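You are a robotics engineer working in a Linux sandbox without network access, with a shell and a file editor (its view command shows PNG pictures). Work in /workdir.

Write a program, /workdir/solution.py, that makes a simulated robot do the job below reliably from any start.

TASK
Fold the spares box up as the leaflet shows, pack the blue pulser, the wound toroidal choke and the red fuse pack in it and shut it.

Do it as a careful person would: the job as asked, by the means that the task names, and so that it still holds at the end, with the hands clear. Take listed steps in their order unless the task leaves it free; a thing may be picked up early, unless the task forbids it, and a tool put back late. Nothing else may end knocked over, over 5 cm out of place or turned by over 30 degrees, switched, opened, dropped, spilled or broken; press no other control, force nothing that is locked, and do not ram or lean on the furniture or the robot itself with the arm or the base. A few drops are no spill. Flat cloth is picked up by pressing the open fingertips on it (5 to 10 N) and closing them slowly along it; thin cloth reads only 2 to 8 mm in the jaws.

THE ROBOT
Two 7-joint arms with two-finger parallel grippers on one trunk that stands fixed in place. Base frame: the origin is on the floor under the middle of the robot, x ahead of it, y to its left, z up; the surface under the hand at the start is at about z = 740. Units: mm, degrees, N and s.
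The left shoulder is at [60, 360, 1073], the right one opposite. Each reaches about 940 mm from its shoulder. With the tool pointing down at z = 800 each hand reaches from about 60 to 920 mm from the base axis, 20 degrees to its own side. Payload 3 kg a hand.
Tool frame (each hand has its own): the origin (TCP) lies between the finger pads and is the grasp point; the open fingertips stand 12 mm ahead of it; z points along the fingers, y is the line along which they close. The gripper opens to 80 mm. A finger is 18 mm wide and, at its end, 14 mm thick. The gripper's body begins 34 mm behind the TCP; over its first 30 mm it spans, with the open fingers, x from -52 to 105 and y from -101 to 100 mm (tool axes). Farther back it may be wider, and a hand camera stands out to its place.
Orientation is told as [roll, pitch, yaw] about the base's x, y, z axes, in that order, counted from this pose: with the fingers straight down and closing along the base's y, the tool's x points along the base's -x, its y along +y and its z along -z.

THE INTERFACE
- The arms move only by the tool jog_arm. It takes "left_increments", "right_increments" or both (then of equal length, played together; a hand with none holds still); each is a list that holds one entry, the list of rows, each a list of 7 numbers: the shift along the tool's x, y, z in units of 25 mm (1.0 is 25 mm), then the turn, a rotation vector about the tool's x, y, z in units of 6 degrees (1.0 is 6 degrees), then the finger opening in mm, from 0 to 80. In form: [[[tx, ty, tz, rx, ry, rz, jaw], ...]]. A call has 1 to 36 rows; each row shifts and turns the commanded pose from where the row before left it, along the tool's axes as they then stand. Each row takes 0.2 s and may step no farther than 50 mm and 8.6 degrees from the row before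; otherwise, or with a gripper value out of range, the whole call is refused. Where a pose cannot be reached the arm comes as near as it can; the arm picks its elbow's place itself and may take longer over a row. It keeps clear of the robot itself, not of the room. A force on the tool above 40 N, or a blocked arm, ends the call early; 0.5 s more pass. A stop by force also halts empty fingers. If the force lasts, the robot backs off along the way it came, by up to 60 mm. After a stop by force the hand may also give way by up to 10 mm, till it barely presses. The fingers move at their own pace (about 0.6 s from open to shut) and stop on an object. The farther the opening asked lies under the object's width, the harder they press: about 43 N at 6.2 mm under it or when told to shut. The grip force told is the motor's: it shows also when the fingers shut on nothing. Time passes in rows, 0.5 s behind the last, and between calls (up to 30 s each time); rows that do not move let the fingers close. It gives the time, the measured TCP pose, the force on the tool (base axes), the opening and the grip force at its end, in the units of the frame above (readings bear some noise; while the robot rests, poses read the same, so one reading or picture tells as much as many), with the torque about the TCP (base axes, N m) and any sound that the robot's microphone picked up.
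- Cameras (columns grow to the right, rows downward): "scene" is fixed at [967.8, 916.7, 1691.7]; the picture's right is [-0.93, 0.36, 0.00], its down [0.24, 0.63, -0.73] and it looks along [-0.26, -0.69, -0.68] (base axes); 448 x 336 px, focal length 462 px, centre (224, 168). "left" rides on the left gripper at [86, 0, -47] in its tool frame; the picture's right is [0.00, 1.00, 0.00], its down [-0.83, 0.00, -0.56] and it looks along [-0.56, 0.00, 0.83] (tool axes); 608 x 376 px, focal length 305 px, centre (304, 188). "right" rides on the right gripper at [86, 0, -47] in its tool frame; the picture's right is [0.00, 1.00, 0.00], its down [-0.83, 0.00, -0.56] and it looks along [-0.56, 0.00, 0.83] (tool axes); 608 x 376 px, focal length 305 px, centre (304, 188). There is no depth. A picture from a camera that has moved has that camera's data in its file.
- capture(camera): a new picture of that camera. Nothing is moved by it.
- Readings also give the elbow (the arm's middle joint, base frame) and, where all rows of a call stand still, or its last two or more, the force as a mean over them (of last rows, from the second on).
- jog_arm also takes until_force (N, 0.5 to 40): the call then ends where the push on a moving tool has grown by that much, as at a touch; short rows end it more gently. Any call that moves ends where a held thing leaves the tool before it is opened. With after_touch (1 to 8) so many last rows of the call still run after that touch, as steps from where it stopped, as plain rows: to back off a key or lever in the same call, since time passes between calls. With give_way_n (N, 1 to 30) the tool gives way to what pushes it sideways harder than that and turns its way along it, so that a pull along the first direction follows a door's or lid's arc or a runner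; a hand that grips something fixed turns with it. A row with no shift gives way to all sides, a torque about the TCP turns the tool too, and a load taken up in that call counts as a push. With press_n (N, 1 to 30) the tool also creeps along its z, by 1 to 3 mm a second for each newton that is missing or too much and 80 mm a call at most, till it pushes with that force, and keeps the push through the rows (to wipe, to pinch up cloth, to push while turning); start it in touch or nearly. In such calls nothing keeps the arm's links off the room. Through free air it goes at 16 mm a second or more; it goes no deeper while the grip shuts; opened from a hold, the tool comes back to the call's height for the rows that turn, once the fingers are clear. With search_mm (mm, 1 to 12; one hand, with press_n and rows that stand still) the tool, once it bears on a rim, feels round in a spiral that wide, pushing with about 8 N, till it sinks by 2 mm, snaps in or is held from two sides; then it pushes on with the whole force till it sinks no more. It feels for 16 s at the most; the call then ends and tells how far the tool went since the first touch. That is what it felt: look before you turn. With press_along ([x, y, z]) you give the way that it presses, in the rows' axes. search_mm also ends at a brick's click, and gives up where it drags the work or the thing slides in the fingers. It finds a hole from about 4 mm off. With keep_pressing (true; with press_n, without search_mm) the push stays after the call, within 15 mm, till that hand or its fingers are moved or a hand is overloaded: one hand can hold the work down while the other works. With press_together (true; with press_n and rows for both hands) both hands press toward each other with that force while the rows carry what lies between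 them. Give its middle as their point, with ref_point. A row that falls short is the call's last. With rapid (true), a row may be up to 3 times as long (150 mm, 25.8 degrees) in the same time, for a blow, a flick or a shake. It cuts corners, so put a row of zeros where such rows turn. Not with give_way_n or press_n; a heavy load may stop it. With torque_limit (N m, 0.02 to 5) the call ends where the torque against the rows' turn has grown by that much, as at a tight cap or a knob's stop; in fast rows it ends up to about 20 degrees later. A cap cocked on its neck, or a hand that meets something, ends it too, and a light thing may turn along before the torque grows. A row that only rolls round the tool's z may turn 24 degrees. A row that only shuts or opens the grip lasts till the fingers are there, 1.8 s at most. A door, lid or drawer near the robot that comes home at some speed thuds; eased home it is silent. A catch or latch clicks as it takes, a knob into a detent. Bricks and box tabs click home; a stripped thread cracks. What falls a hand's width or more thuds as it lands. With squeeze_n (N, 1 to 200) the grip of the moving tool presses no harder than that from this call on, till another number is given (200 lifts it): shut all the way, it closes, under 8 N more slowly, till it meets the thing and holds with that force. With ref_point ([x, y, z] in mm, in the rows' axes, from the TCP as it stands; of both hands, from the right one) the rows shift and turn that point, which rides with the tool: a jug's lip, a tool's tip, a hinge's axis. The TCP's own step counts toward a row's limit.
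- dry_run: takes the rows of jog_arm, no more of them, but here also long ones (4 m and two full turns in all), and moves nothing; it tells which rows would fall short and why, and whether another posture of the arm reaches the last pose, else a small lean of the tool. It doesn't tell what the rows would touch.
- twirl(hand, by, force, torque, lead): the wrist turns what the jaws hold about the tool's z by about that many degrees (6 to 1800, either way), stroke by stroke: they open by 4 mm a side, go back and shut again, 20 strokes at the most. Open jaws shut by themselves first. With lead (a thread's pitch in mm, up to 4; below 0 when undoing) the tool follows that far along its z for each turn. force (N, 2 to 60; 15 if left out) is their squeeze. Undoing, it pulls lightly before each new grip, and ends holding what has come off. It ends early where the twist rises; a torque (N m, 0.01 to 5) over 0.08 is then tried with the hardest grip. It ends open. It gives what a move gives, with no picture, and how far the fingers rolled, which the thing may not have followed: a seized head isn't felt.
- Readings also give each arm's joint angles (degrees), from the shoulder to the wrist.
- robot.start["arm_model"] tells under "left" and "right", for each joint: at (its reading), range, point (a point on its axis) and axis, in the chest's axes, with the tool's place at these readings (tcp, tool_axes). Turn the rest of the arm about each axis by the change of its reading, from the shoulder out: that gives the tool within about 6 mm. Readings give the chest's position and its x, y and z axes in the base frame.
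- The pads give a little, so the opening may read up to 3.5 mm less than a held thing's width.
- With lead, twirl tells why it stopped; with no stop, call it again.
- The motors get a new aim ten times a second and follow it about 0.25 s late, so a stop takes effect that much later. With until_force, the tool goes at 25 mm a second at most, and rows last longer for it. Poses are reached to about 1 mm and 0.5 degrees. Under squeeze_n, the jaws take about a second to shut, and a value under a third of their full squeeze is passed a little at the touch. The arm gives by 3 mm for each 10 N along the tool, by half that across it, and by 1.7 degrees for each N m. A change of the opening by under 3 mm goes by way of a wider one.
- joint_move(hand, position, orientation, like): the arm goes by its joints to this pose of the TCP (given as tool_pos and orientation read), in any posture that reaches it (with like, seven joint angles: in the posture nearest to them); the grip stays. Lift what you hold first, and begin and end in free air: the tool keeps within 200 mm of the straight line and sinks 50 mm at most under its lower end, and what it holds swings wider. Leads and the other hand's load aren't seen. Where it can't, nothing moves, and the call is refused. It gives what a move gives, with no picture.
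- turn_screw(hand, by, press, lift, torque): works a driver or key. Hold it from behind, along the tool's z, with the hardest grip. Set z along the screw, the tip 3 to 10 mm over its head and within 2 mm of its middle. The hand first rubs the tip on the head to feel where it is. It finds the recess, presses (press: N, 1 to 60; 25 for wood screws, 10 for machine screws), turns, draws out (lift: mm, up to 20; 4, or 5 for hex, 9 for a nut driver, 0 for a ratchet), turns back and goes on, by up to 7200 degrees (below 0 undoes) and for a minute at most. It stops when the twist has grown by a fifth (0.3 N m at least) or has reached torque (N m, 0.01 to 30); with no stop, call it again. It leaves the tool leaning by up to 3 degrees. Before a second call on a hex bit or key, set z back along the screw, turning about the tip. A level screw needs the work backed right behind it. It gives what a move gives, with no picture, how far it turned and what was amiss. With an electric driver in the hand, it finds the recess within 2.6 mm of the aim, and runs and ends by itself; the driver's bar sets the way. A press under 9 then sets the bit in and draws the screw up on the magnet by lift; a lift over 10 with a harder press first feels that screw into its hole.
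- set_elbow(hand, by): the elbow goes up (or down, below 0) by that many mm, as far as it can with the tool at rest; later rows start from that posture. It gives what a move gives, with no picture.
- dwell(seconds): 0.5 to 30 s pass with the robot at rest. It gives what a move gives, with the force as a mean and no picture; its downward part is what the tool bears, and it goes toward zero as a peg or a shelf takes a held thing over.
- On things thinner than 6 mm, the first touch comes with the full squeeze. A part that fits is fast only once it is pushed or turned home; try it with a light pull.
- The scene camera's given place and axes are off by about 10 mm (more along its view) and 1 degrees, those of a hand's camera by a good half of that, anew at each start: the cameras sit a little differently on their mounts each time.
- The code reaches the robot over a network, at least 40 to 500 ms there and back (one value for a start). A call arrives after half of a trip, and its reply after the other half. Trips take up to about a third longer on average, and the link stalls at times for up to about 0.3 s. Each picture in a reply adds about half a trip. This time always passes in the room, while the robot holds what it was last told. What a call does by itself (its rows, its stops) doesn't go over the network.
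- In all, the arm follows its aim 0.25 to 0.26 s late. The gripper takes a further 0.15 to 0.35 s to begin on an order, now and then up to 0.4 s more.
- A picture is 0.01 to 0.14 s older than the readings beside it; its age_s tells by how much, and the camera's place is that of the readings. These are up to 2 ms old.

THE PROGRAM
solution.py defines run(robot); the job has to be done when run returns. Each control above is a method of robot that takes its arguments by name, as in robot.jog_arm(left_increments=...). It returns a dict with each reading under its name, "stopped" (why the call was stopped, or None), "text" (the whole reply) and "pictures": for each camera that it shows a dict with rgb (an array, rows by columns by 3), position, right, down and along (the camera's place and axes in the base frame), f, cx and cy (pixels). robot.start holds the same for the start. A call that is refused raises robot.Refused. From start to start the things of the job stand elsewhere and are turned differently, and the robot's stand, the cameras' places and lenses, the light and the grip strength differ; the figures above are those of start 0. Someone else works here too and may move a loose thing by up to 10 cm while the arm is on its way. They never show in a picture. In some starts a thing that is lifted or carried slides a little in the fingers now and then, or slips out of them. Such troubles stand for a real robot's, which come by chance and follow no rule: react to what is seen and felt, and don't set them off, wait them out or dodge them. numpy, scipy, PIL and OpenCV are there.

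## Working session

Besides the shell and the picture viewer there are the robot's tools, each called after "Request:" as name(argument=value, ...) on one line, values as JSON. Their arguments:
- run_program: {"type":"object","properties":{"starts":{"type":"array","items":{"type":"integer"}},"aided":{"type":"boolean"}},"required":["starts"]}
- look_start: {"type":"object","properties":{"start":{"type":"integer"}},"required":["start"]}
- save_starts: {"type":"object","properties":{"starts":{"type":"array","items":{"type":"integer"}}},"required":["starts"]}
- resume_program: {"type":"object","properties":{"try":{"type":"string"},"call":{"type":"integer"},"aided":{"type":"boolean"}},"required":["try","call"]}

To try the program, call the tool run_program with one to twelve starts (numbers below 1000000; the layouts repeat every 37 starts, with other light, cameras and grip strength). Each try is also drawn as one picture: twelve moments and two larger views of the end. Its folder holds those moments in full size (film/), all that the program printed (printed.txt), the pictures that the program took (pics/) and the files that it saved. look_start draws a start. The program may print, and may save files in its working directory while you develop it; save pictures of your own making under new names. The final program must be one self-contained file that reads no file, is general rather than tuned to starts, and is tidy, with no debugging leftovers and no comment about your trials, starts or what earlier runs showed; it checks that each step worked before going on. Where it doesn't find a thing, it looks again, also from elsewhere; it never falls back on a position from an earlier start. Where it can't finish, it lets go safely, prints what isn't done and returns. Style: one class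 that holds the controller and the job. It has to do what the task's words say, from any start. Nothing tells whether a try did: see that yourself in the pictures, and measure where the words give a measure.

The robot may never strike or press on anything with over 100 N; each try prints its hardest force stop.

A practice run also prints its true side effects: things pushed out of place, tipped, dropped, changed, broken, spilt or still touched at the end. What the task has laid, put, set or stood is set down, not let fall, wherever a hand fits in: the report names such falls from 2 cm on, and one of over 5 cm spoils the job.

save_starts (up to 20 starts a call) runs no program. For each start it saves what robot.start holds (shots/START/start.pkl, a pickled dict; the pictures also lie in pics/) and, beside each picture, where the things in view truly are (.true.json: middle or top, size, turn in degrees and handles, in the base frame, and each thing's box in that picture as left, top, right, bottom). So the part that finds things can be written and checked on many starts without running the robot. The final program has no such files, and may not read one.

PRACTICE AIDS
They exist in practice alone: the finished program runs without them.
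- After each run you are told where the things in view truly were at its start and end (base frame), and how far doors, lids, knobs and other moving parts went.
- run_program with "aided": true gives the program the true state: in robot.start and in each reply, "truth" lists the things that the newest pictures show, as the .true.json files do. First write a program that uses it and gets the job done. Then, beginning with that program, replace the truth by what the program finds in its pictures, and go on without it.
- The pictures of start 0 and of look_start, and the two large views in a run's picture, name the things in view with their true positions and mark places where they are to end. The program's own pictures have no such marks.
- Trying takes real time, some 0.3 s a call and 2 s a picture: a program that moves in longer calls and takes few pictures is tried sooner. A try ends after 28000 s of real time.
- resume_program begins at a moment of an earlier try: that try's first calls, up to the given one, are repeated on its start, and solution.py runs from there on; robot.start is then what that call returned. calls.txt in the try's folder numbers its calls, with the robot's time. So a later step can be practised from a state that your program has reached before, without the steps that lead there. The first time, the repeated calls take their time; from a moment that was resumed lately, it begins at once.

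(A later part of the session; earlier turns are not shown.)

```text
truly, at the start (base frame, mm): spares box middle [525.0, 0.0, 741.0], turned -70.0 degrees; blue pulser middle [599.0, -208.0, 750.0], turned 85.0 degrees; spares box inside top [526.0, 1.0, 743.0], turned -70.0 degrees; wound toroidal choke middle [836.0, -74.0, 750.0], turned 24.0 degrees; red fuse pack middle [513.0, -249.0, 750.0], turned 12.0 degrees; leaflet middle [670.0, -408.0, 873.0], turned 178.0 degrees; spares box left back ear middle [586.0, 134.0, 741.0], turned to 0.0 degrees (shut 90.0, open 0.0); spares box left lid wing middle [685.0, 159.0, 741.0], turned to 0.0 degrees (shut 90.0, open 0.0); spares box back wall middle [622.0, 35.0, 741.0], turned to -0.0 degrees (shut 90.0, open 0.0); spares box lid middle [714.0, 68.0, 741.0], turned to -0.0 degrees (shut 90.0, open 0.0); spares box left side middle [489.0, 99.0, 741.0], turned to 0.0 degrees (shut 90.0, open 0.0); spares box lid flap middle [802.0, 100.0, 741.0], turned to 0.0 degrees (shut 90.0, open 0.0); spares box right lid wing middle [749.0, -21.0, 741.0], turned to 0.0 degrees (shut 90.0, open 0.0); spares box right back ear middle [657.0, -65.0, 741.0], turned to 0.0 degrees (shut 90.0, open 0.0); spares box right side middle [560.0, -99.0, 741.0], turned to -0.0 degrees (shut 90.0, open 0.0); spares box left front ear middle [390.0, 64.0, 741.0], turned to -0.0 degrees (shut 90.0, open 0.0)
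truly, at the end (base frame, mm): spares box wall top middle [385.0, -66.0, 790.0], turned to 85.8 degrees (shut 90.0, open 0.0); spares box lid middle [462.0, -35.0, 790.0], turned to 92.4 degrees (shut 90.0, open 0.0); spares box lid flap middle [393.0, -63.0, 770.0], turned to 87.2 degrees (shut 90.0, open 0.0); spares box inner wall middle [388.0, -64.0, 766.0], turned to 93.3 degrees (shut 90.0, open 0.0); spares box front wall middle [382.0, -67.0, 766.0], turned to 89.4 degrees (shut 90.0, open 0.0); spares box back wall middle [530.0, -7.0, 766.0], turned to 87.4 degrees (shut 90.0, open 0.0); spares box right lid wing middle [487.0, -105.0, 772.0], turned to 98.5 degrees (shut 90.0, open 0.0); spares box right side middle [486.0, -113.0, 766.0], turned to 89.8 degrees (shut 90.0, open 0.0); spares box left lid wing middle [431.0, 33.0, 772.0], turned to 98.7 degrees (shut 90.0, open 0.0); spares box left side middle [425.0, 39.0, 766.0], turned to 89.2 degrees (shut 90.0, open 0.0); leaflet middle [670.0, -408.0, 873.0], turned 178.0 degrees
truly, parts that move: spares box left back ear turns from 90 (shut) to 0 (open) degrees: 0 at the start, -57.8 to 93.5 on the way, 89.4 at the end; spares box left lid wing turns from 90 (shut) to 0 (open) degrees: 0 at the start, 0 to 172 on the way, 98.7 at the end; spares box back wall turns from 90 (shut) to 0 (open) degrees: -0 at the start, -0.5 to 90.5 on the way, 87.4 at the end; spares box lid turns from 90 (shut) to 0 (open) degrees: -0 at the start, -0.3 to 92.4 on the way, 92.4 at the end; spares box left side turns from 90 (shut) to 0 (open) degrees: 0 at the start, 0 to 154.7 on the way, 89.2 at the end; spares box lid flap turns from 90 (shut) to 0 (open) degrees: 0 at the start, 0 to 122.5 on the way, 87.2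 at the end; spares box right lid wing turns from 90 (shut) to 0 (open) degrees: 0 at the start, 0 to 172 on the way, 98.5 at the end; spares box right back ear turns from 90 (shut) to 0 (open) degrees: 0 at the start, -48.7 to 93 on the way, 89.4 at the end

start 65: the program ran to its end; ended at 630 s after 326 calls; force stops 0; side effects: none; picture: runs/097_start65/film.png
truly, at the start (base frame, mm): spares box middle [538.0, 7.0, 741.0], turned -75.0 degrees; blue pulser middle [852.0, -108.0, 750.0], turned -98.0 degrees; spares box inside top [539.0, 7.0, 743.0], turned -75.0 degrees; wound toroidal choke middle [317.0, -93.0, 750.0], turned 67.0 degrees; red fuse pack middle [321.0, -167.0, 750.0], turned 87.0 degrees; leaflet middle [582.0, -371.0, 873.0], turned 177.0 degrees; spares box left lid wing middle [711.0, 151.0, 741.0], turned to 0.0 degrees (shut 90.0, open 0.0); spares box left back ear middle [610.0, 135.0, 741.0], turned to 0.0 degrees (shut 90.0, open 0.0); spares box lid middle [732.0, 58.0, 741.0], turned to 0.0 degrees (shut 90.0, open 0.0); spares box back wall middle [637.0, 33.0, 741.0], turned to -0.0 degrees (shut 90.0, open 0.0); spares box left side middle [511.0, 109.0, 741.0], turned to 0.0 degrees (shut 90.0, open 0.0); spares box lid flap middle [823.0, 82.0, 741.0], turned to 0.0 degrees (shut 90.0, open 0.0); spares box right lid wing middle [760.0, -33.0, 741.0], turned to 0.0 degrees (shut 90.0, open 0.0); spares box right back ear middle [664.0, -69.0, 741.0], turned to 0.0 degrees (shut 90.0, open 0.0); spares box right side middle [565.0, -95.0, 741.0], turned to 0.0 degrees (shut 90.0, open 0.0); small toroid middle [922.0, 45.0, 757.0], turned 180.0 degrees
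truly, at the end (base frame, mm): spares box wall top middle [367.0, -48.0, 790.0], turned to 82.4 degrees (shut 90.0, open 0.0); spares box lid middle [447.0, -25.0, 790.0], turned to 91.5 degrees (shut 90.0, open 0.0); spares box lid flap middle [375.0, -46.0, 771.0], turned to 88.1 degrees (shut 90.0, open 0.0); spares box inner wall middle [371.0, -47.0, 767.0], turned to 96.6 degrees (shut 90.0, open 0.0); spares box front wall middle [364.0, -49.0, 766.0], turned to 89.4 degrees (shut 90.0, open 0.0); spares box right lid wing middle [464.0, -98.0, 772.0], turned to 98.2 degrees (shut 90.0, open 0.0); spares box back wall middle [517.0, -5.0, 766.0], turned to 87.9 degrees (shut 90.0, open 0.0); spares box right side middle [463.0, -105.0, 766.0], turned to 90.2 degrees (shut 90.0, open 0.0); spares box left lid wing middle [423.0, 45.0, 772.0], turned to 98.6 degrees (shut 90.0, open 0.0); spares box left side middle [418.0, 52.0, 766.0], turned to 89.1 degrees (shut 90.0, open 0.0); leaflet middle [582.0, -371.0, 873.0], turned 177.0 degrees; small toroid middle [938.0, 50.0, 757.0], turned 179.0 degrees
truly, parts that move: spares box left lid wing turns from 90 (shut) to 0 (open) degrees: 0 at the start, -0.1 to 172 on the way, 98.6 at the end; spares box left back ear turns from 90 (shut) to 0 (open) degrees: 0 at the start, -55.1 to 92.9 on the way, 89.4 at the end; spares box lid turns from 90 (shut) to 0 (open) degrees: 0 at the start, -0.9 to 91.5 on the way, 91.5 at the end; spares box back wall turns from 90 (shut) to 0 (open) degrees: -0 at the start, -1.3 to 90.5 on the way, 87.9 at the end; spares box left side turns from 90 (shut) to 0 (open) degrees: 0 at the start, 0 to 153.9 on the way, 89.1 at the end; spares box lid flap turns from 90 (shut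) to 0 (open) degrees: 0 at the start, -0.1 to 122.2 on the way, 88.1 at the end; spares box right lid wing turns from 90 (shut) to 0 (open) degrees: 0 at the start, 0 to 171.7 on the way, 98.2 at the end; spares box right back ear turns from 90 (shut) to 0 (open) degrees: 0 at the start, -59.7 to 92.5 on the way, 89.5 at the end

start 70: the program ran to its end; ended at 741 s after 308 calls; force stops 2, the hardest at 40 N; side effects: none; picture: runs/097_start70/film.png
truly, at the start (base frame, mm): spares box middle [404.0, 2.0, 741.0], turned -67.0 degrees; blue pulser middle [835.0, -155.0, 750.0], turned 126.0 degrees; spares box inside top [405.0, 3.0, 743.0], turned -67.0 degrees; wound toroidal choke middle [612.0, -149.0, 750.0], turned -85.0 degrees; red fuse pack middle [521.0, -192.0, 750.0], turned -15.0 degrees; leaflet middle [648.0, -357.0, 873.0], turned -178.0 degrees; spares box back wall middle [499.0, 42.0, 741.0], turned to -0.0 degrees (shut 90.0, open 0.0); spares box left back ear middle [457.0, 139.0, 741.0], turned to 0.0 degrees (shut 90.0, open 0.0); spares box lid middle [589.0, 81.0, 741.0], turned to -0.0 degrees (shut 90.0, open 0.0); spares box left side middle [362.0, 99.0, 741.0], turned to 0.0 degrees (shut 90.0, open 0.0); spares box left lid wing middle [554.0, 170.0, 741.0], turned to 0.0 degrees (shut 90.0, open 0.0); spares box right back ear middle [540.0, -55.0, 741.0], turned to 0.0 degrees (shut 90.0, open 0.0); spares box right lid wing middle [629.0, -6.0, 741.0], turned to 0.0 degrees (shut 90.0, open 0.0); spares box right side middle [445.0, -95.0, 741.0], turned to -0.0 degrees (shut 90.0, open 0.0); spares box lid flap middle [675.0, 118.0, 741.0], turned to 0.0 degrees (shut 90.0, open 0.0);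 spares box front wall middle [309.0, -39.0, 741.0], turned to -0.0 degrees (shut 90.0, open 0.0)
truly, at the end (base frame, mm): spares box wall top middle [344.0, -33.0, 790.0], turned to 87.8 degrees (shut 90.0, open 0.0); spares box lid middle [419.0, 4.0, 790.0], turned to 92.2 degrees (shut 90.0, open 0.0); spares box lid flap middle [351.0, -29.0, 771.0], turned to 87.3 degrees (shut 90.0, open 0.0); spares box inner wall middle [348.0, -31.0, 766.0], turned to 91.4 degrees (shut 90.0, open 0.0); spares box front wall middle [341.0, -35.0, 766.0], turned to 89.4 degrees (shut 90.0, open 0.0); spares box back wall middle [484.0, 36.0, 766.0], turned to 87.4 degrees (shut 90.0, open 0.0); spares box right lid wing middle [449.0, -64.0, 772.0], turned to 99.1 degrees (shut 90.0, open 0.0); spares box right side middle [448.0, -72.0, 766.0], turned to 89.8 degrees (shut 90.0, open 0.0); spares box left lid wing middle [383.0, 69.0, 772.0], turned to 99.5 degrees (shut 90.0, open 0.0); spares box left side middle [376.0, 73.0, 766.0], turned to 90.6 degrees (shut 90.0, open 0.0); leaflet middle [648.0, -357.0, 873.0], turned -178.0 degrees; small toroid middle [922.0, 45.0, 757.0], turned 180.0 degrees
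truly, parts that move: spares box back wall turns from 90 (shut) to 0 (open) degrees: -0 at the start, -1.6 to 90.5 on the way, 87.4 at the end; spares box left back ear turns from 90 (shut) to 0 (open) degrees: 0 at the start, -54 to 93.9 on the way, 89.4 at the end; spares box lid turns from 90 (shut) to 0 (open) degrees: -0 at the start, -1.1 to 92.2 on the way, 92.2 at the end; spares box left side turns from 90 (shut) to 0 (open) degrees: 0 at the start, 0 to 153.5 on the way, 90.6 at the end; spares box left lid wing turns from 90 (shut) to 0 (open) degrees: 0 at the start, 0 to 172 on the way, 99.5 at the end; spares box right back ear turns from 90 (shut) to 0 (open) degrees: 0 at the start, -59.6 to 91.8 on the way, 89.4 at the end; spares box right lid wing turns from 90 (shut) to 0 (open) degrees: 0 at the start, 0 to 172 on the way, 99.1 at the end; spares box right side turns from 90 (shut) to 0 (open) degrees: -0 at the start, -0 to 155.2 on the way, 89.8 at the end

start 58: the program ran to its end; ended at 674 s after 284 calls; force stops 0; side effects: none; picture: runs/097_start58/film.png
truly, at the start (base frame, mm): spares box middle [513.0, 12.0, 741.0], turned -72.0 degrees; blue pulser middle [695.0, -188.0, 750.0], turned -53.0 degrees; spares box inside top [515.0, 13.0, 743.0], turned -72.0 degrees; wound toroidal choke middle [572.0, -169.0, 750.0], turned -125.0 degrees; red fuse pack middle [488.0, -209.0, 750.0], turned 124.0 degrees; spares box left back ear middle [578.0, 145.0, 741.0], turned to 0.0 degrees (shut 90.0, open 0.0); spares box back wall middle [611.0, 45.0, 741.0], turned to -0.0 degrees (shut 90.0, open 0.0); spares box left side middle [480.0, 113.0, 741.0], turned to 0.0 degrees (shut 90.0, open 0.0);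 leaflet middle [537.0, -390.0, 873.0], turned -171.0 degrees; spares box left lid wing middle [678.0, 167.0, 741.0], turned to 0.0 degrees (shut 90.0, open 0.0); spares box lid middle [704.0, 75.0, 741.0], turned to -0.0 degrees (shut 90.0, open 0.0); spares box right back ear middle [644.0, -56.0, 741.0], turned to 0.0 degrees (shut 90.0, open 0.0); spares box left front ear middle [381.0, 80.0, 741.0], turned to -0.0 degrees (shut 90.0, open 0.0); spares box right side middle [546.0, -88.0, 741.0], turned to -0.0 degrees (shut 90.0, open 0.0); spares box front wall middle [415.0, -20.0, 741.0], turned to -0.0 degrees (shut 90.0, open 0.0); spares box right front ear middle [446.0, -121.0, 741.0], turned to -0.0 degrees (shut 90.0, open 0.0)
truly, at the end (base frame, mm): spares box wall top middle [394.0, -44.0, 790.0], turned to 83.1 degrees (shut 90.0, open 0.0); spares box lid middle [471.0, -12.0, 791.0], turned to 91.8 degrees (shut 90.0, open 0.0); spares box lid flap middle [401.0, -41.0, 772.0], turned to 87.7 degrees (shut 90.0, open 0.0); spares box inner wall middle [397.0, -42.0, 767.0], turned to 96.0 degrees (shut 90.0, open 0.0); spares box front wall middle [391.0, -45.0, 766.0], turned to 89.4 degrees (shut 90.0, open 0.0); spares box back wall middle [538.0, 15.0, 766.0], turned to 87.3 degrees (shut 90.0, open 0.0); spares box right lid wing middle [496.0, -82.0, 772.0], turned to 98.8 degrees (shut 90.0, open 0.0); spares box right side middle [495.0, -90.0, 766.0], turned to 90.0 degrees (shut 90.0, open 0.0); spares box left lid wing middle [439.0, 55.0, 773.0], turned to 99.3 degrees (shut 90.0, open 0.0); spares box left side middle [433.0, 61.0, 766.0], turned to 89.2 degrees (shut 90.0, open 0.0); leaflet middle [537.0, -390.0, 873.0], turned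 -171.0 degrees; small toroid middle [972.0, 45.0, 757.0], turned 180.0 degrees
truly, parts that move: spares box left back ear turns from 90 (shut) to 0 (open) degrees: 0 at the start, -50.2 to 91.2 on the way, 89.4 at the end; spares box back wall turns from 90 (shut) to 0 (open) degrees: -0 at the start, -1.2 to 90.5 on the way, 87.3 at the end; spares box left side turns from 90 (shut) to 0 (open) degrees: 0 at the start, 0 to 152.5 on the way, 89.2 at the end; spares box left lid wing turns from 90 (shut) to 0 (open) degrees: 0 at the start, 0 to 172 on the way, 99.3 at the end; spares box lid turns from 90 (shut) to 0 (open) degrees: -0 at the start, -0.8 to 92 on the way, 91.8 at the end; spares box right back ear turns from 90 (shut) to 0 (open) degrees: 0 at the start, -56.9 to 90.8 on the way, 89.4 at the end; spares box left front ear turns from 90 (shut) to 0 (open) degrees: -0 at the start, -50.2 to 91.8 on the way, 89.6 at the end; spares box right side turns from 90 (shut) to 0 (open) degrees: -0 at the start, -0 to 154.4 on the way, 90 at the end

start 63: the program ran to its end; ended at 673 s after 301 calls; force stops 1, the hardest at 40 N; side effects: none; picture: runs/097_start63/film.png
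truly, at the start (base frame, mm): spares box middle [500.0, 28.0, 741.0], turned -80.0 degrees; blue pulser middle [779.0, -253.0, 750.0], turned 70.0 degrees; spares box inside top [501.0, 29.0, 743.0], turned -80.0 degrees; wound toroidal choke middle [560.0, -167.0, 750.0], turned 163.0 degrees; red fuse pack middle [380.0, -193.0, 750.0], turned -108.0 degrees; leaflet middle [480.0, -372.0, 873.0], turned -172.0 degrees; spares box left lid wing middle [684.0, 158.0, 741.0], turned to 0.0 degrees (shut 90.0, open 0.0); spares box left back ear middle [582.0, 150.0, 741.0], turned to 0.0 degrees (shut 90.0, open 0.0); spares box lid middle [698.0, 63.0, 741.0], turned to 0.0 degrees (shut 90.0, open 0.0); spares box back wall middle [601.0, 46.0, 741.0], turned to -0.0 degrees (shut 90.0, open 0.0); spares box left side middle [481.0, 133.0, 741.0], turned to 0.0 degrees (shut 90.0, open 0.0); spares box lid flap middle [790.0, 80.0, 741.0], turned to 0.0 degrees (shut 90.0, open 0.0); spares box right front ear middle [414.0, -94.0, 741.0], turned to -0.0 degrees (shut 90.0, open 0.0); spares box right lid wing middle [717.0, -30.0, 741.0], turned to 0.0 degrees (shut 90.0, open 0.0); spares box right back ear middle [619.0, -58.0, 741.0], turned to 0.0 degrees (shut 90.0, open 0.0); spares box right side middle [518.0, -76.0, 741.0], turned to 0.0 degrees (shut 90.0, open 0.0)
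truly, at the end (base frame, mm): spares box wall top middle [359.0, -5.0, 790.0], turned to 85.7 degrees (shut 90.0, open 0.0); spares box lid middle [440.0, 13.0, 790.0], turned to 91.6 degrees (shut 90.0, open 0.0); spares box lid flap middle [367.0, -3.0, 771.0], turned to 88.1 degrees (shut 90.0, open 0.0); spares box inner wall middle [363.0, -4.0, 766.0], turned to 93.4 degrees (shut 90.0, open 0.0); spares box front wall middle [356.0, -6.0, 766.0], turned to 89.4 degrees (shut 90.0, open 0.0); spares box back wall middle [512.0, 29.0, 766.0], turned to 87.9 degrees (shut 90.0, open 0.0); spares box right lid wing middle [453.0, -60.0, 772.0], turned to 98.3 degrees (shut 90.0, open 0.0); spares box right side middle [451.0, -67.0, 766.0], turned to 90.7 degrees (shut 90.0, open 0.0); spares box left lid wing middle [421.0, 85.0, 772.0], turned to 98.9 degrees (shut 90.0, open 0.0); spares box left side middle [416.0, 92.0, 766.0], turned to 89.1 degrees (shut 90.0, open 0.0); leaflet middle [480.0, -372.0, 873.0], turned -172.0 degrees
truly, parts that move: spares box left lid wing turns from 90 (shut) to 0 (open) degrees: 0 at the start, -0.1 to 172 on the way, 98.9 at the end; spares box left back ear turns from 90 (shut) to 0 (open) degrees: 0 at the start, -46.9 to 93 on the way, 89.4 at the end; spares box lid turns from 90 (shut) to 0 (open) degrees: 0 at the start, -0.7 to 91.6 on the way, 91.6 at the end; spares box back wall turns from 90 (shut) to 0 (open) degrees: -0 at the start, -1.2 to 90.5 on the way, 87.9 at the end; spares box left side turns from 90 (shut) to 0 (open) degrees: 0 at the start, 0 to 151.6 on the way, 89.1 at the end; spares box lid flap turns from 90 (shut) to 0 (open) degrees: 0 at the start, 0 to 120.2 on the way, 88.1 at the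 end; spares box right front ear turns from 90 (shut) to 0 (open) degrees: -0 at the start, -54.9 to 91.8 on the way, 89.6 at the end; spares box right lid wing turns from 90 (shut) to 0 (open) degrees: 0 at the start, 0 to 171.2 on the way, 98.3 at the end

start 31: the program ran to its end; ended at 668 s after 302 calls; force stops 4, the hardest at 40 N; side effects: none; picture: runs/097_start31/film.png
truly, at the start (base frame, mm): spares box middle [417.0, -20.0, 741.0], turned -66.0 degrees; blue pulser middle [828.0, -119.0, 750.0], turned 31.0 degrees; spares box inside top [419.0, -20.0, 743.0], turned -66.0 degrees; wound toroidal choke middle [608.0, -153.0, 750.0], turned -55.0 degrees; red fuse pack middle [461.0, -198.0, 750.0], turned -124.0 degrees; spares box lid flap middle [687.0, 99.0, 741.0], turned to 0.0 degrees (shut 90.0, open 0.0); leaflet middle [547.0, -369.0, 873.0], turned -173.0 degrees; spares box left lid wing middle [566.0, 150.0, 741.0], turned to 0.0 degrees (shut 90.0, open 0.0); spares box lid middle [601.0, 61.0, 741.0], turned to -0.0 degrees (shut 90.0, open 0.0); spares box right lid wing middle [643.0, -25.0, 741.0], turned to 0.0 degrees (shut 90.0, open 0.0); spares box left back ear middle [469.0, 118.0, 741.0], turned to 0.0 degrees (shut 90.0, open 0.0); spares box back wall middle [512.0, 21.0, 741.0], turned to -0.0 degrees (shut 90.0, open 0.0); spares box right back ear middle [554.0, -75.0, 741.0], turned to 0.0 degrees (shut 90.0, open 0.0); spares box right side middle [460.0, -117.0, 741.0], turned to -0.0 degrees (shut 90.0, open 0.0); spares box right front ear middle [364.0, -159.0, 741.0], turned to -0.0 degrees (shut 90.0, open 0.0); small toroid middle [922.0, 45.0, 757.0], turned 180.0 degrees
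truly, at the end (base frame, mm): spares box wall top middle [360.0, -56.0, 790.0], turned to 83.3 degrees (shut 90.0, open 0.0); spares box lid middle [435.0, -22.0, 789.0], turned to 91.5 degrees (shut 90.0, open 0.0); spares box lid flap middle [367.0, -53.0, 769.0], turned to 88.4 degrees (shut 90.0, open 0.0); spares box inner wall middle [364.0, -55.0, 767.0], turned to 95.7 degrees (shut 90.0, open 0.0); spares box front wall middle [357.0, -58.0, 766.0], turned to 89.4 degrees (shut 90.0, open 0.0); spares box right lid wing middle [463.0, -91.0, 771.0], turned to 98.9 degrees (shut 90.0, open 0.0); spares box back wall middle [502.0, 9.0, 766.0], turned to 88.7 degrees (shut 90.0, open 0.0); spares box right side middle [463.0, -99.0, 766.0], turned to 90.1 degrees (shut 90.0, open 0.0); spares box left lid wing middle [401.0, 44.0, 771.0], turned to 98.7 degrees (shut 90.0, open 0.0); spares box left side middle [395.0, 50.0, 766.0], turned to 89.2 degrees (shut 90.0, open 0.0); leaflet middle [547.0, -369.0, 873.0], turned -173.0 degrees; small toroid middle [922.0, 45.0, 757.0], turned 180.0 degrees
truly, parts that move: spares box lid flap turns from 90 (shut) to 0 (open) degrees: 0 at the start, 0 to 121.7 on the way, 88.4 at the end; spares box left lid wing turns from 90 (shut) to 0 (open) degrees: 0 at the start, 0 to 172 on the way, 98.7 at the end; spares box lid turns from 90 (shut) to 0 (open) degrees: -0 at the start, -0.9 to 91.5 on the way, 91.5 at the end; spares box right lid wing turns from 90 (shut) to 0 (open) degrees: 0 at the start, 0 to 172 on the way, 98.9 at the end; spares box left back ear turns from 90 (shut) to 0 (open) degrees: 0 at the start, -47.1 to 92.5 on the way, 89.5 at the end; spares box back wall turns from 90 (shut) to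 0 (open) degrees: -0 at the start, -1.4 to 90.5 on the way, 88.7 at the end; spares box right back ear turns from 90 (shut) to 0 (open) degrees: 0 at the start, -55 to 92.2 on the way, 89.5 at the end; spares box right side turns from 90 (shut) to 0 (open) degrees: -0 at the start, -0 to 153.9 on the way, 90.1 at the end

start 34: the program ran to its end; ended at 726 s after 329 calls; force stops 2, the hardest at 40 N; side effects: none; picture: runs/097_start34/film.png
truly, at the start (base frame, mm): spares box middle [578.0, 49.0, 741.0], turned -32.0 degrees; blue pulser middle [728.0, -39.0, 750.0], turned -127.0 degrees; spares box inside top [579.0, 50.0, 743.0], turned -32.0 degrees; wound toroidal choke middle [803.0, 18.0, 750.0], turned 108.0 degrees; red fuse pack middle [538.0, -208.0, 750.0], turned -62.0 degrees; spares box right front ear middle [610.0, -96.0, 741.0], turned to -0.0 degrees (shut 90.0, open 0.0); spares box inner wall middle [493.0, -84.0, 741.0], turned to 0.0 degrees (shut 90.0, open 0.0); spares box wall top middle [507.0, -61.0, 741.0], turned to -0.0 degrees (shut 90.0, open 0.0); leaflet middle [841.0, -227.0, 873.0], turned -135.0 degrees; spares box front wall middle [522.0, -38.0, 741.0], turned to -0.0 degrees (shut 90.0, open 0.0); spares box left back ear middle [544.0, 192.0, 741.0], turned to 0.0 degrees (shut 90.0, open 0.0); spares box back wall middle [633.0, 136.0, 741.0], turned to -0.0 degrees (shut 90.0, open 0.0); spares box left lid wing middle [607.0, 273.0, 741.0], turned to 0.0 degrees (shut 90.0, open 0.0); spares box lid middle [686.0, 219.0, 741.0], turned to 0.0 degrees (shut 90.0, open 0.0); spares box right side middle [667.0, -8.0, 741.0], turned to 0.0 degrees (shut 90.0, open 0.0); spares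 box left side middle [488.0, 106.0, 741.0], turned to 0.0 degrees (shut 90.0, open 0.0)
truly, at the end (base frame, mm): spares box middle [529.0, -50.0, 741.0], turned -34.0 degrees; spares box wall top middle [486.0, -113.0, 790.0], turned to 83.7 degrees (shut 90.0, open 0.0); spares box lid middle [532.0, -45.0, 790.0], turned to 91.0 degrees (shut 90.0, open 0.0); spares box lid flap middle [491.0, -107.0, 770.0], turned to 89.0 degrees (shut 90.0, open 0.0); spares box inner wall middle [489.0, -110.0, 767.0], turned to 95.4 degrees (shut 90.0, open 0.0); spares box front wall middle [485.0, -116.0, 766.0], turned to 89.4 degrees (shut 90.0, open 0.0); spares box back wall middle [573.0, 16.0, 766.0], turned to 89.0 degrees (shut 90.0, open 0.0); spares box right lid wing middle [592.0, -89.0, 771.0], turned to 98.5 degrees (shut 90.0, open 0.0); spares box right side middle [597.0, -96.0, 766.0], turned to 90.1 degrees (shut 90.0, open 0.0); spares box left lid wing middle [469.0, -7.0, 771.0], turned to 98.7 degrees (shut 90.0, open 0.0); spares box left side middle [461.0, -5.0, 766.0], turned to 89.1 degrees (shut 90.0, open 0.0); leaflet middle [841.0, -227.0, 873.0], turned -135.0 degrees
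truly, parts that move: spares box right front ear turns from 90 (shut) to 0 (open) degrees: -0 at the start, -40.8 to 91.4 on the way, 89.6 at the end; spares box inner wall turns from 90 (shut) to 0 (open) degrees: 0 at the start, 0 to 137.5 on the way, 95.4 at the end; spares box wall top turns from 90 (shut) to 0 (open) degrees: -0 at the start, -0 to 87.8 on the way, 83.7 at the end; spares box front wall turns from 90 (shut) to 0 (open) degrees: -0 at the start, -0.1 to 90.6 on the way, 89.4 at the end; spares box left back ear turns from 90 (shut) to 0 (open) degrees: 0 at the start, -43.3 to 91.1 on the way, 89.5 at the end; spares box back wall turns from 90 (shut) to 0 (open) degrees: -0 at the start, -0.7 to 90.5 on the way, 89 at the end; spares box left lid wing turns from 90 (shut) to 0 (open) degrees: 0 at the start, 0 to 172 on the way, 98.7 at the end; spares box lid turns from 90 (shut) to 0 (open) degrees: 0 at the start, -0.3 to 91 on the way, 91 at the end

start 50: the program ran to its end; ended at 655 s after 284 calls; force stops 1, the hardest at 40 N; side effects: none; picture: runs/097_start50/film.png
truly, at the start (base frame, mm): spares box middle [489.0, 21.0, 741.0], turned -77.0 degrees; blue pulser middle [872.0, -201.0, 750.0], turned -12.0 degrees; spares box inside top [491.0, 21.0, 743.0], turned -77.0 degrees; wound toroidal choke middle [572.0, -197.0, 750.0], turned -163.0 degrees; red fuse pack middle [324.0, -141.0, 750.0], turned 79.0 degrees; leaflet middle [586.0, -344.0, 873.0], turned -180.0 degrees; spares box left lid wing middle [668.0, 158.0, 741.0], turned to 0.0 degrees (shut 90.0, open 0.0); spares box left back ear middle [566.0, 146.0, 741.0], turned to 0.0 degrees (shut 90.0, open 0.0); spares box lid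 middle [686.0, 65.0, 741.0], turned to -0.0 degrees (shut 90.0, open 0.0); spares box back wall middle [590.0, 43.0, 741.0], turned to -0.0 degrees (shut 90.0, open 0.0); spares box left side middle [466.0, 124.0, 741.0], turned to 0.0 degrees (shut 90.0, open 0.0); spares box lid flap middle [777.0, 85.0, 741.0], turned to 0.0 degrees (shut 90.0, open 0.0); spares box right front ear middle [410.0, -105.0, 741.0], turned to -0.0 degrees (shut 90.0, open 0.0); spares box right side middle [512.0, -82.0, 741.0], turned to 0.0 degrees (shut 90.0, open 0.0); spares box right lid wing middle [709.0, -28.0, 741.0], turned to 0.0 degrees (shut 90.0, open 0.0); spares box right back ear middle [612.0, -60.0, 741.0], turned to 0.0 degrees (shut 90.0, open 0.0)
truly, at the end (base frame, mm): spares box wall top middle [372.0, -18.0, 790.0], turned to 86.2 degrees (shut 90.0, open 0.0); spares box lid middle [452.0, 6.0, 790.0], turned to 92.2 degrees (shut 90.0, open 0.0); spares box lid flap middle [380.0, -16.0, 771.0], turned to 87.3 degrees (shut 90.0, open 0.0); spares box inner wall middle [376.0, -17.0, 766.0], turned to 93.0 degrees (shut 90.0, open 0.0); spares box front wall middle [369.0, -19.0, 766.0], turned to 89.4 degrees (shut 90.0, open 0.0); spares box back wall middle [522.0, 26.0, 766.0], turned to 87.4 degrees (shut 90.0, open 0.0); spares box right lid wing middle [470.0, -66.0, 772.0], turned to 98.9 degrees (shut 90.0, open 0.0); spares box right side middle [469.0, -75.0, 766.0], turned to 89.8 degrees (shut 90.0, open 0.0); spares box left lid wing middle [428.0, 76.0, 772.0], turned to 98.8 degrees (shut 90.0, open 0.0); spares box left side middle [422.0, 82.0, 766.0], turned to 89.4 degrees (shut 90.0, open 0.0); leaflet middle [586.0, -344.0, 873.0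], turned -180.0 degrees; small toroid middle [972.0, 45.0, 757.0], turned 180.0 degrees
truly, parts that move: spares box left lid wing turns from 90 (shut) to 0 (open) degrees: 0 at the start, -0.1 to 172 on the way, 98.8 at the end; spares box left back ear turns from 90 (shut) to 0 (open) degrees: 0 at the start, -54.2 to 94.6 on the way, 89.4 at the end; spares box lid turns from 90 (shut) to 0 (open) degrees: -0 at the start, -0.5 to 92.2 on the way, 92.2 at the end; spares box back wall turns from 90 (shut) to 0 (open) degrees: -0 at the start, -0.8 to 90.5 on the way, 87.4 at the end; spares box left side turns from 90 (shut) to 0 (open) degrees: 0 at the start, 0 to 153.6 on the way, 89.4 at the end; spares box lid flap turns from 90 (shut) to 0 (open) degrees: 0 at the start, 0 to 123.3 on the way, 87.3 at the end; spares box right front ear turns from 90 (shut) to 0 (open) degrees: -0 at the start, -61.1 to 92 on the way, 89.6 at the end; spares box right side turns from 90 (shut) to 0 (open) degrees: 0 at the start, 0 to 155.6 on the way, 89.8 at the end

start 62: the program ran to its end; ended at 24 s after 9 calls; force stops 3, the hardest at 50 N; side effects: kitbox leaflet is still touched; picture: runs/097_start62/film.png
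truly, at the start (base frame, mm): spares box middle [541.0, -37.0, 741.0], turned -80.0 degrees; blue pulser middle [769.0, -202.0, 750.0], turned -125.0 degrees; spares box inside top [542.0, -37.0, 743.0], turned -80.0 degrees; wound toroidal choke middle [679.0, -194.0, 750.0], turned -137.0 degrees; red fuse pack middle [263.0, -281.0, 750.0], turned -46.0 degrees; leaflet middle [528.0, -377.0, 873.0], turned 179.0 degrees; spares box left back ear middle [624.0, 84.0, 741.0], turned to 0.0 degrees (shut 90.0, open 0.0); spares box left side middle [523.0, 67.0, 741.0], turned to 0.0 degrees (shut 90.0, open 0.0); spares box left lid wing middle [726.0, 91.0, 741.0], turned to 0.0 degrees (shut 90.0, open 0.0); spares box back wall middle [642.0, -20.0, 741.0], turned to -0.0 degrees (shut 90.0, open 0.0); spares box left front ear middle [420.0, 50.0, 741.0], turned to -0.0 degrees (shut 90.0, open 0.0); spares box lid middle [739.0, -4.0, 741.0], turned to 0.0 degrees (shut 90.0, open 0.0); spares box front wall middle [439.0, -54.0, 741.0], turned to -0.0 degrees (shut 90.0, open 0.0); spares box wall top middle [412.0, -59.0, 741.0], turned to -0.0 degrees (shut 90.0, open 0.0); spares box right front ear middle [455.0, -159.0, 741.0], turned to -0.0 degrees (shut 90.0, open 0.0); spares box right back ear middle [659.0, -124.0, 741.0], turned to 0.0 degrees (shut 90.0, open 0.0)
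truly, at the end (base frame, mm): spares box middle [528.0, 74.0, 742.0], turned -85.0 degrees; blue pulser middle [794.0, -178.0, 750.0], turned -173.0 degrees; spares box inside top [530.0, 74.0, 743.0], turned -85.0 degrees; wound toroidal choke middle [682.0, -51.0, 750.0], turned -66.0 degrees; red fuse pack middle [243.0, -263.0, 750.0], turned -9.0 degrees; leaflet middle [572.0, -145.0, 902.0], turned -156.0 degrees; spares box back wall middle [631.0, 83.0, 741.0], turned to -0.0 degrees (shut 90.0, open 0.0); spares box left side middle [519.0, 179.0, 742.0], turned to -0.0 degrees (shut 90.0, open 0.0); spares box left back ear middle [621.0, 188.0, 742.0], turned to 0.0 degrees (shut 90.0, open 0.0); spares box right side middle [537.0, -31.0, 742.0], turned to 0.0 degrees (shut 90.0, open 0.0); spares box right front ear middle [433.0, -40.0, 742.0], turned to 0.0 degrees (shut 90.0, open 0.0); spares box front wall middle [425.0, 65.0, 741.0], turned to 0.0 degrees (shut 90.0, open 0.0); spares box right back ear middle [640.0, -22.0, 742.0], turned to 0.0 degrees (shut 90.0, open 0.0); spares box left front ear middle [414.0, 170.0, 742.0], turned to 0.0 degrees (shut 90.0, open 0.0); spares box lid middle [729.0, 91.0, 742.0], turned to 0.0 degrees (shut 90.0, open 0.0); spares box wall top middle [398.0, 62.0, 742.0], turned to -0.0 degrees (shut 90.0, open 0.0)
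truly, parts that move: spares box left back ear turns from 90 (shut) to 0 (open) degrees: 0 at the start, 0 to 0 on the way, 0 at the end; spares box left side turns from 90 (shut) to 0 (open) degrees: 0 at the start, 0 to 0 on the way, -0 at the end; spares box left lid wing turns from 90 (shut) to 0 (open) degrees: 0 at the start, 0 to 0 on the way, 0 at the end; spares box back wall turns from 90 (shut) to 0 (open) degrees: -0 at the start, -0 to -0 on the way, -0 at the end; spares box left front ear turns from 90 (shut) to 0 (open) degrees: -0 at the start, -0 to -0 on the way, 0 at the end; spares box lid turns from 90 (shut) to 0 (open) degrees: 0 at the start, 0 to 0 on the way, 0 at the end; spares box front wall turns from 90 (shut) to 0 (open) degrees: -0 at the start, -0 to -0 on the way, 0 at the end; spares box wall top turns from 90 (shut) to 0 (open) degrees: -0 at the start, -0 to -0 on the way, -0 at the end
```

```bash
cd /workdir; dev/S 097
```

```text
== 097_start31
  #9 slide_blank t32 A[-35.4 244.3 3.4] F[0 0 0] w60 B[33.3 5.5 3.3] F[0 1 0] w60 | box=[0 6]0t0 // stopped in row 12 (right hand):
  #10 slide_blank t35 A[-34. 274.4 3.4] F[0 0 1] w60 B[36.2 32.4 3.4] F[0 -1 1] w60 | box=[2 32]0t0 // stopped in row 11 (right hand):
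  refused joint_move left [23. 26. 0. 116. 0. 28. -134.] it found no way there; nothing moved
  refused joint_move left [23. 33. 0. 115. 0. 22. -133.] it found no way there; nothing moved
  refused joint_move left [22. 28. 0. 114. 0. 29. -135.] it found no way there; nothing moved
  #150 fold_panel t387 A[-131.4 200.3 0.3] F[0 0 0] w30 | // stopped in row 10 (left hand): t
  #200 pick t521 B[240.2 315.5 22.7] F[0 1 1] w75 | // stopped in row 3 (right hand): the force on the tool changed by as much as was asked
  packing the blue pulser: a hand was stopped
  #299 fit // q0.79 err[-0.8 0.8 -0.6] FL70/88
  end LS89 RS90 RF90 RB90 LF90 LB90 WT84 IW96 FW90 FL88 LW99 RW99 LID92 BW90
== 097_start34
  refused joint_move left [11. 28. 0. 113. 0. 25. -115.] it found no way there; nothing moved
  refused joint_move left [11. 35. 0. 111. 0. 20. -114.] it found no way there; nothing moved
  #142 fit // q0.84 err[-2.2 2. -0.2]
  refused joint_move left [10. 29. 0. 112. 0. 26. -116.] it found no way there; nothing moved
  #247 part // choke True [-2.5 -0.4 42. ] least0.6
  #310 fit // q0.76 err[-1.3 0.6 -0.5] FL75/89
  #326 fit // q0.78 err[-1.7 -0.1 -0.5] FL74/89
  end LS88 RS90 RF90 RB90 LF90 LB90 WT84 IW95 FW90 FL89 LW99 RW99 BW90 LID91
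== 097_start4
  #10 slide_blank t35 A[-34.8 265.2 3.3] F[1 1 2] w60 B[34.7 22.3 3.2] F[1 0 0] w60 | box=[-1 19]-1t0 // stopped in row 15 (right hand):
  refused joint_move left [24. 54. 0. 71. 0. 48. -155.] it found no way there; nothing moved
  refused joint_move left [24. 59. 0. 70. 0. 44. -155.] it found no way there; nothing moved
  refused joint_move left [24. 57. 0. 65. 0. 51. -156.] it found no way there; nothing moved
  end LS90 RS89 RF90 RB89 LF90 LB90 WT83 IW96 FW89 BW88 FL87 LW99 RW99 LID92
== 097_start50
  #8 slide_blank t32 A[-35.1 259.6 3.4] F[1 0 2] w60 B[34.5 19.7 3.3] F[0 0 1] w60 | box=[-1 17]-1t0 // stopped in row 14 (right hand):
  refused joint_move left [19. 39. 0. 94. 0. 40. -147.] it found no way there; nothing moved
  refused joint_move left [19. 45. 0. 94. 0. 34. -147.] it found no way there; nothing moved
  refused joint_move left [18. 41. 0. 91. 0. 41. -148.] it found no way there; nothing moved
  #281 fit // q0.79 err[0.4 -0.3 -0.3] FL69/87
  end LS90 RS89 RF90 RB89 LF90 LB90 WT86 IW93 FW90 FL87 LW99 RW99 LID92 BW88
== 097_start51
  #9 slide_blank t33 A[-33.3 243.8 3.5] F[0 0 1] w60 B[34.1 5.5 3.5] F[-1 0 0] w60 | box=[0 5]0t0 // stopped in row 12 (right hand):
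  #50 fold_panel t125 A[-76.8 2.1 33.6] F[0 1 -1] w31 | box=[27 2]1t0 LS=72 // stopped in row 17 (left hand): the arm was blocked (hand on something outside)
  left q[8. 30. 26. 137. 30. 1. -72.] e[276. 296. 1308.] right q[30. 37. 2. 119. -4. 24. -73.] e[279. -229. 1277.]
  #51 fold_panel t127 A[-76.7 -0.2 31.8] F[1 0 0] w31 B[47.2 2.1 3.2] F[1 1 1] w80 | box=[29 2]2t0 LS=68 // stopped in row 6 (left hand): the arm was blocked (hand on something outside)
  left q[8. 30. 26. 137. 30. 0. -72.] e[277. 293. 1310.] right q[30. 37. 3. 119. -4. 25. -73.] e[278. -232. 1276.]
  #52 fold_panel t135 A[-102.6 -0.8 40.1] F[-1 0 0] w31 B[47.9 2.5 3.3] F[5 -3 17] w80 | box=[30 2]1t0 LS=59 // the left forearm leant on something, up to 28 N
  #56 fit // q0.68 err[-1.8 3.8 -1.2] RS102/86
  #81 part // pack True [-1.4 -0.4 -0. ] [52. 20. 30.] least0.86
  #89 part // pack True [-1.6 -0.4 -0.1] [52. 20. 30.] least0.86
  #98 part // pack True [-1.6 -0.5 -0.1] [52. 20. 30.] least0.86
  #111 part // pack True [-1.4 -0.6 -0.2] [52. 20. 30.] least0.86
  refused joint_move left [20. 47. 0. 81. 0. 43. -140.] it found no way there; nothing moved
  refused joint_move left [21. 53. 0. 79. 0. 38. -139.] it found no way there; nothing moved
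  refused joint_move left [20. 50. 0. 76. 0. 45. -140.] it found no way there; nothing moved
  #229 part // pack True [-1.2 -0.7 -0.7] [52. 20. 30.] least0.86
  #270 travel t624 B[-44.7 12.7 63.9] F[-1 -4 4] w52 | box=[-103 42]-15t0 BW=25 // stopped in row 3 (right hand): t
  packing the red fuse pack: a hand was stopped
  #272 let_go t627 B[-44.9 14.2 63.9] F[0 -1 1] w52 | // stopped in row 2 (right hand): the force on the tool changed by as much as was asked
  #277 fit // q0.31 err[13.4 -98.5 23. ] RW107/98
  packing the red fuse pack: a hand was stopped
  packing the red fuse pack: a hand was stopped
  Not done: packing the red fuse pack, and all that follows it.
  end LS90 RS91 RF90 RB86 LF90 LB84 WT83 IW96 FW89 FL67 LW99 RW99 LID0 BW25
== 097_start53
  refused joint_move left [23. 42. 0. 90. 0. 38. -136.] it found no way there; nothing moved
  refused joint_move left [23. 48. 0. 89. 0. 34. -135.] it found no way there; nothing moved
  refused joint_move left [22. 44. 0. 86. 0. 40. -136.] it found no way there; nothing moved
  end LS89 RS90 RF90 RB90 LF90 LB90 WT85 IW94 FW89 FL88 LW99 RW99 LID92 BW88
== 097_start58
  #53 part // pulser True [7. 0.8 7.7] least0.86
  refused joint_move left [18. 40. 0. 93. 0. 39. -142.] it found no way there; nothing moved
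  refused joint_move left [18. 46. 0. 92. 0. 34. -142.] it found no way there; nothing moved
  refused joint_move left [17. 42. 0. 90. 0. 40. -143.] it found no way there; nothing moved
  #265 part // choke True [1.2 -0.5 14. ] least0.86
  end LS89 RS90 RF90 RB89 LF90 LB90 WT83 IW96 FW89 FL88 LW100 RW99 LID92 BW88
== 097_start60
  refused joint_move left [18. 43. 0. 88. 0. 40. -142.] it found no way there; nothing moved
  refused joint_move left [18. 49. 0. 87. 0. 36. -141.] it found no way there; nothing moved
  refused joint_move left [18. 45. 0. 84. 0. 42. -142.] it found no way there; nothing moved
  #244 pick t533 B[213. -30.9 3.5] F[-1 0 0] w72 | // stopped in row 4 (right hand): t
  packing the red fuse pack: a hand was stopped
  #250 fit // q0.00 err[-2.2 -3.1 -0.5]
  end LS89 RS90 RF90 RB89 LF90 LB90 WT86 IW93 FW90 FL87 LW99 RW99 LID92 BW87
== 097_start62
  #4 station t16 A[-144.2 50.7 252.6] F[2 1 -1] w80 B[105.6 -49.2 257.8] F[0 1 0] w80 | box=[-116 7]-5t0 // stopped in row 22 (right hand):
  #5 station t18 A[-146.4 50.7 253.6] F[0 0 0] w80 B[104.8 -48.5 257.1] F[1 2 2] w80 | // stopped in row 6 (right hand): t
  #6 station t20 A[-143.4 48.1 244.9] F[0 1 -1] w80 B[103.7 -48.6 257.3] F[1 1 1] w80 | // stopped in row 6 (right hand): t
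  Not done: a hand was stopped, and all that follows it.
  end 
== 097_start63
  refused joint_move left [19. 42. 0. 89. 0. 42. -151.] it found no way there; nothing moved
  refused joint_move left [19. 48. 0. 88. 0. 37. -150.] it found no way there; nothing moved
  refused joint_move left [18. 45. 0. 84. 0. 44. -151.] it found no way there; nothing moved
  packing the blue pulser: the grasp missed
  #207 travel t527 B[160. 148.5 77.2] F[0 0 1] w0 | // stopped in row 3 (right hand): the held thing left the tool
  packing the blue pulser: a hand was stopped
  end LS89 RS91 RF90 RB90 LF90 LB90 WT86 IW93 FW89 FL88 LW99 RW98 LID92 BW88
== 097_start65
  refused joint_move left [19. 48. 0. 79. 0. 45. -147.] it found no way there; nothing moved
  refused joint_move left [19. 54. 0. 78. 0. 40. -147.] it found no way there; nothing moved
  refused joint_move left [18. 50. 0. 75. 0. 46. -148.] it found no way there; nothing moved
  #222 pick t503 B[30.9 -141. 5.6] F[0 1 0] w62 | // stopped in row 4 (right hand): the force on the tool changed by as much as was asked
  packing the wound toroidal choke: a hand was stopped
  end LS89 RS91 RF90 RB90 LF90 LB90 WT82 IW97 FW89 FL88 LW99 RW98 LID92 BW88
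== 097_start70
  #8 slide_blank t32 A[-34.4 256.8 3.4] F[-1 -1 2] w60 B[33.9 18.6 3.4] F[0 -1 1] w60 | box=[-1 19]-0t0 // stopped in row 14 (right hand):
  refused joint_move left [21. 23. 0. 122. 0. 26. -136.] it found no way there; nothing moved
  refused joint_move left [21. 31. 0. 120. 0. 19. -135.] it found no way there; nothing moved
  refused joint_move left [20. 25. 0. 119. 0. 27. -137.] it found no way there; nothing moved
  #249 part // pulser True [7.9 1.9 0.3] [55. 21. 46.] least0.86
  #258 pick t657 B[216.5 14.5 3.3] F[-1 0 1] w72 | // stopped in row 4 (right hand): the force on the tool changed by as much as was asked
  packing the red fuse pack: a hand was stopped
  end LS92 RS90 RF90 RB89 LF90 LB90 WT88 IW91 FW89 BW88 FL87 LW100 RW99 LID92
```

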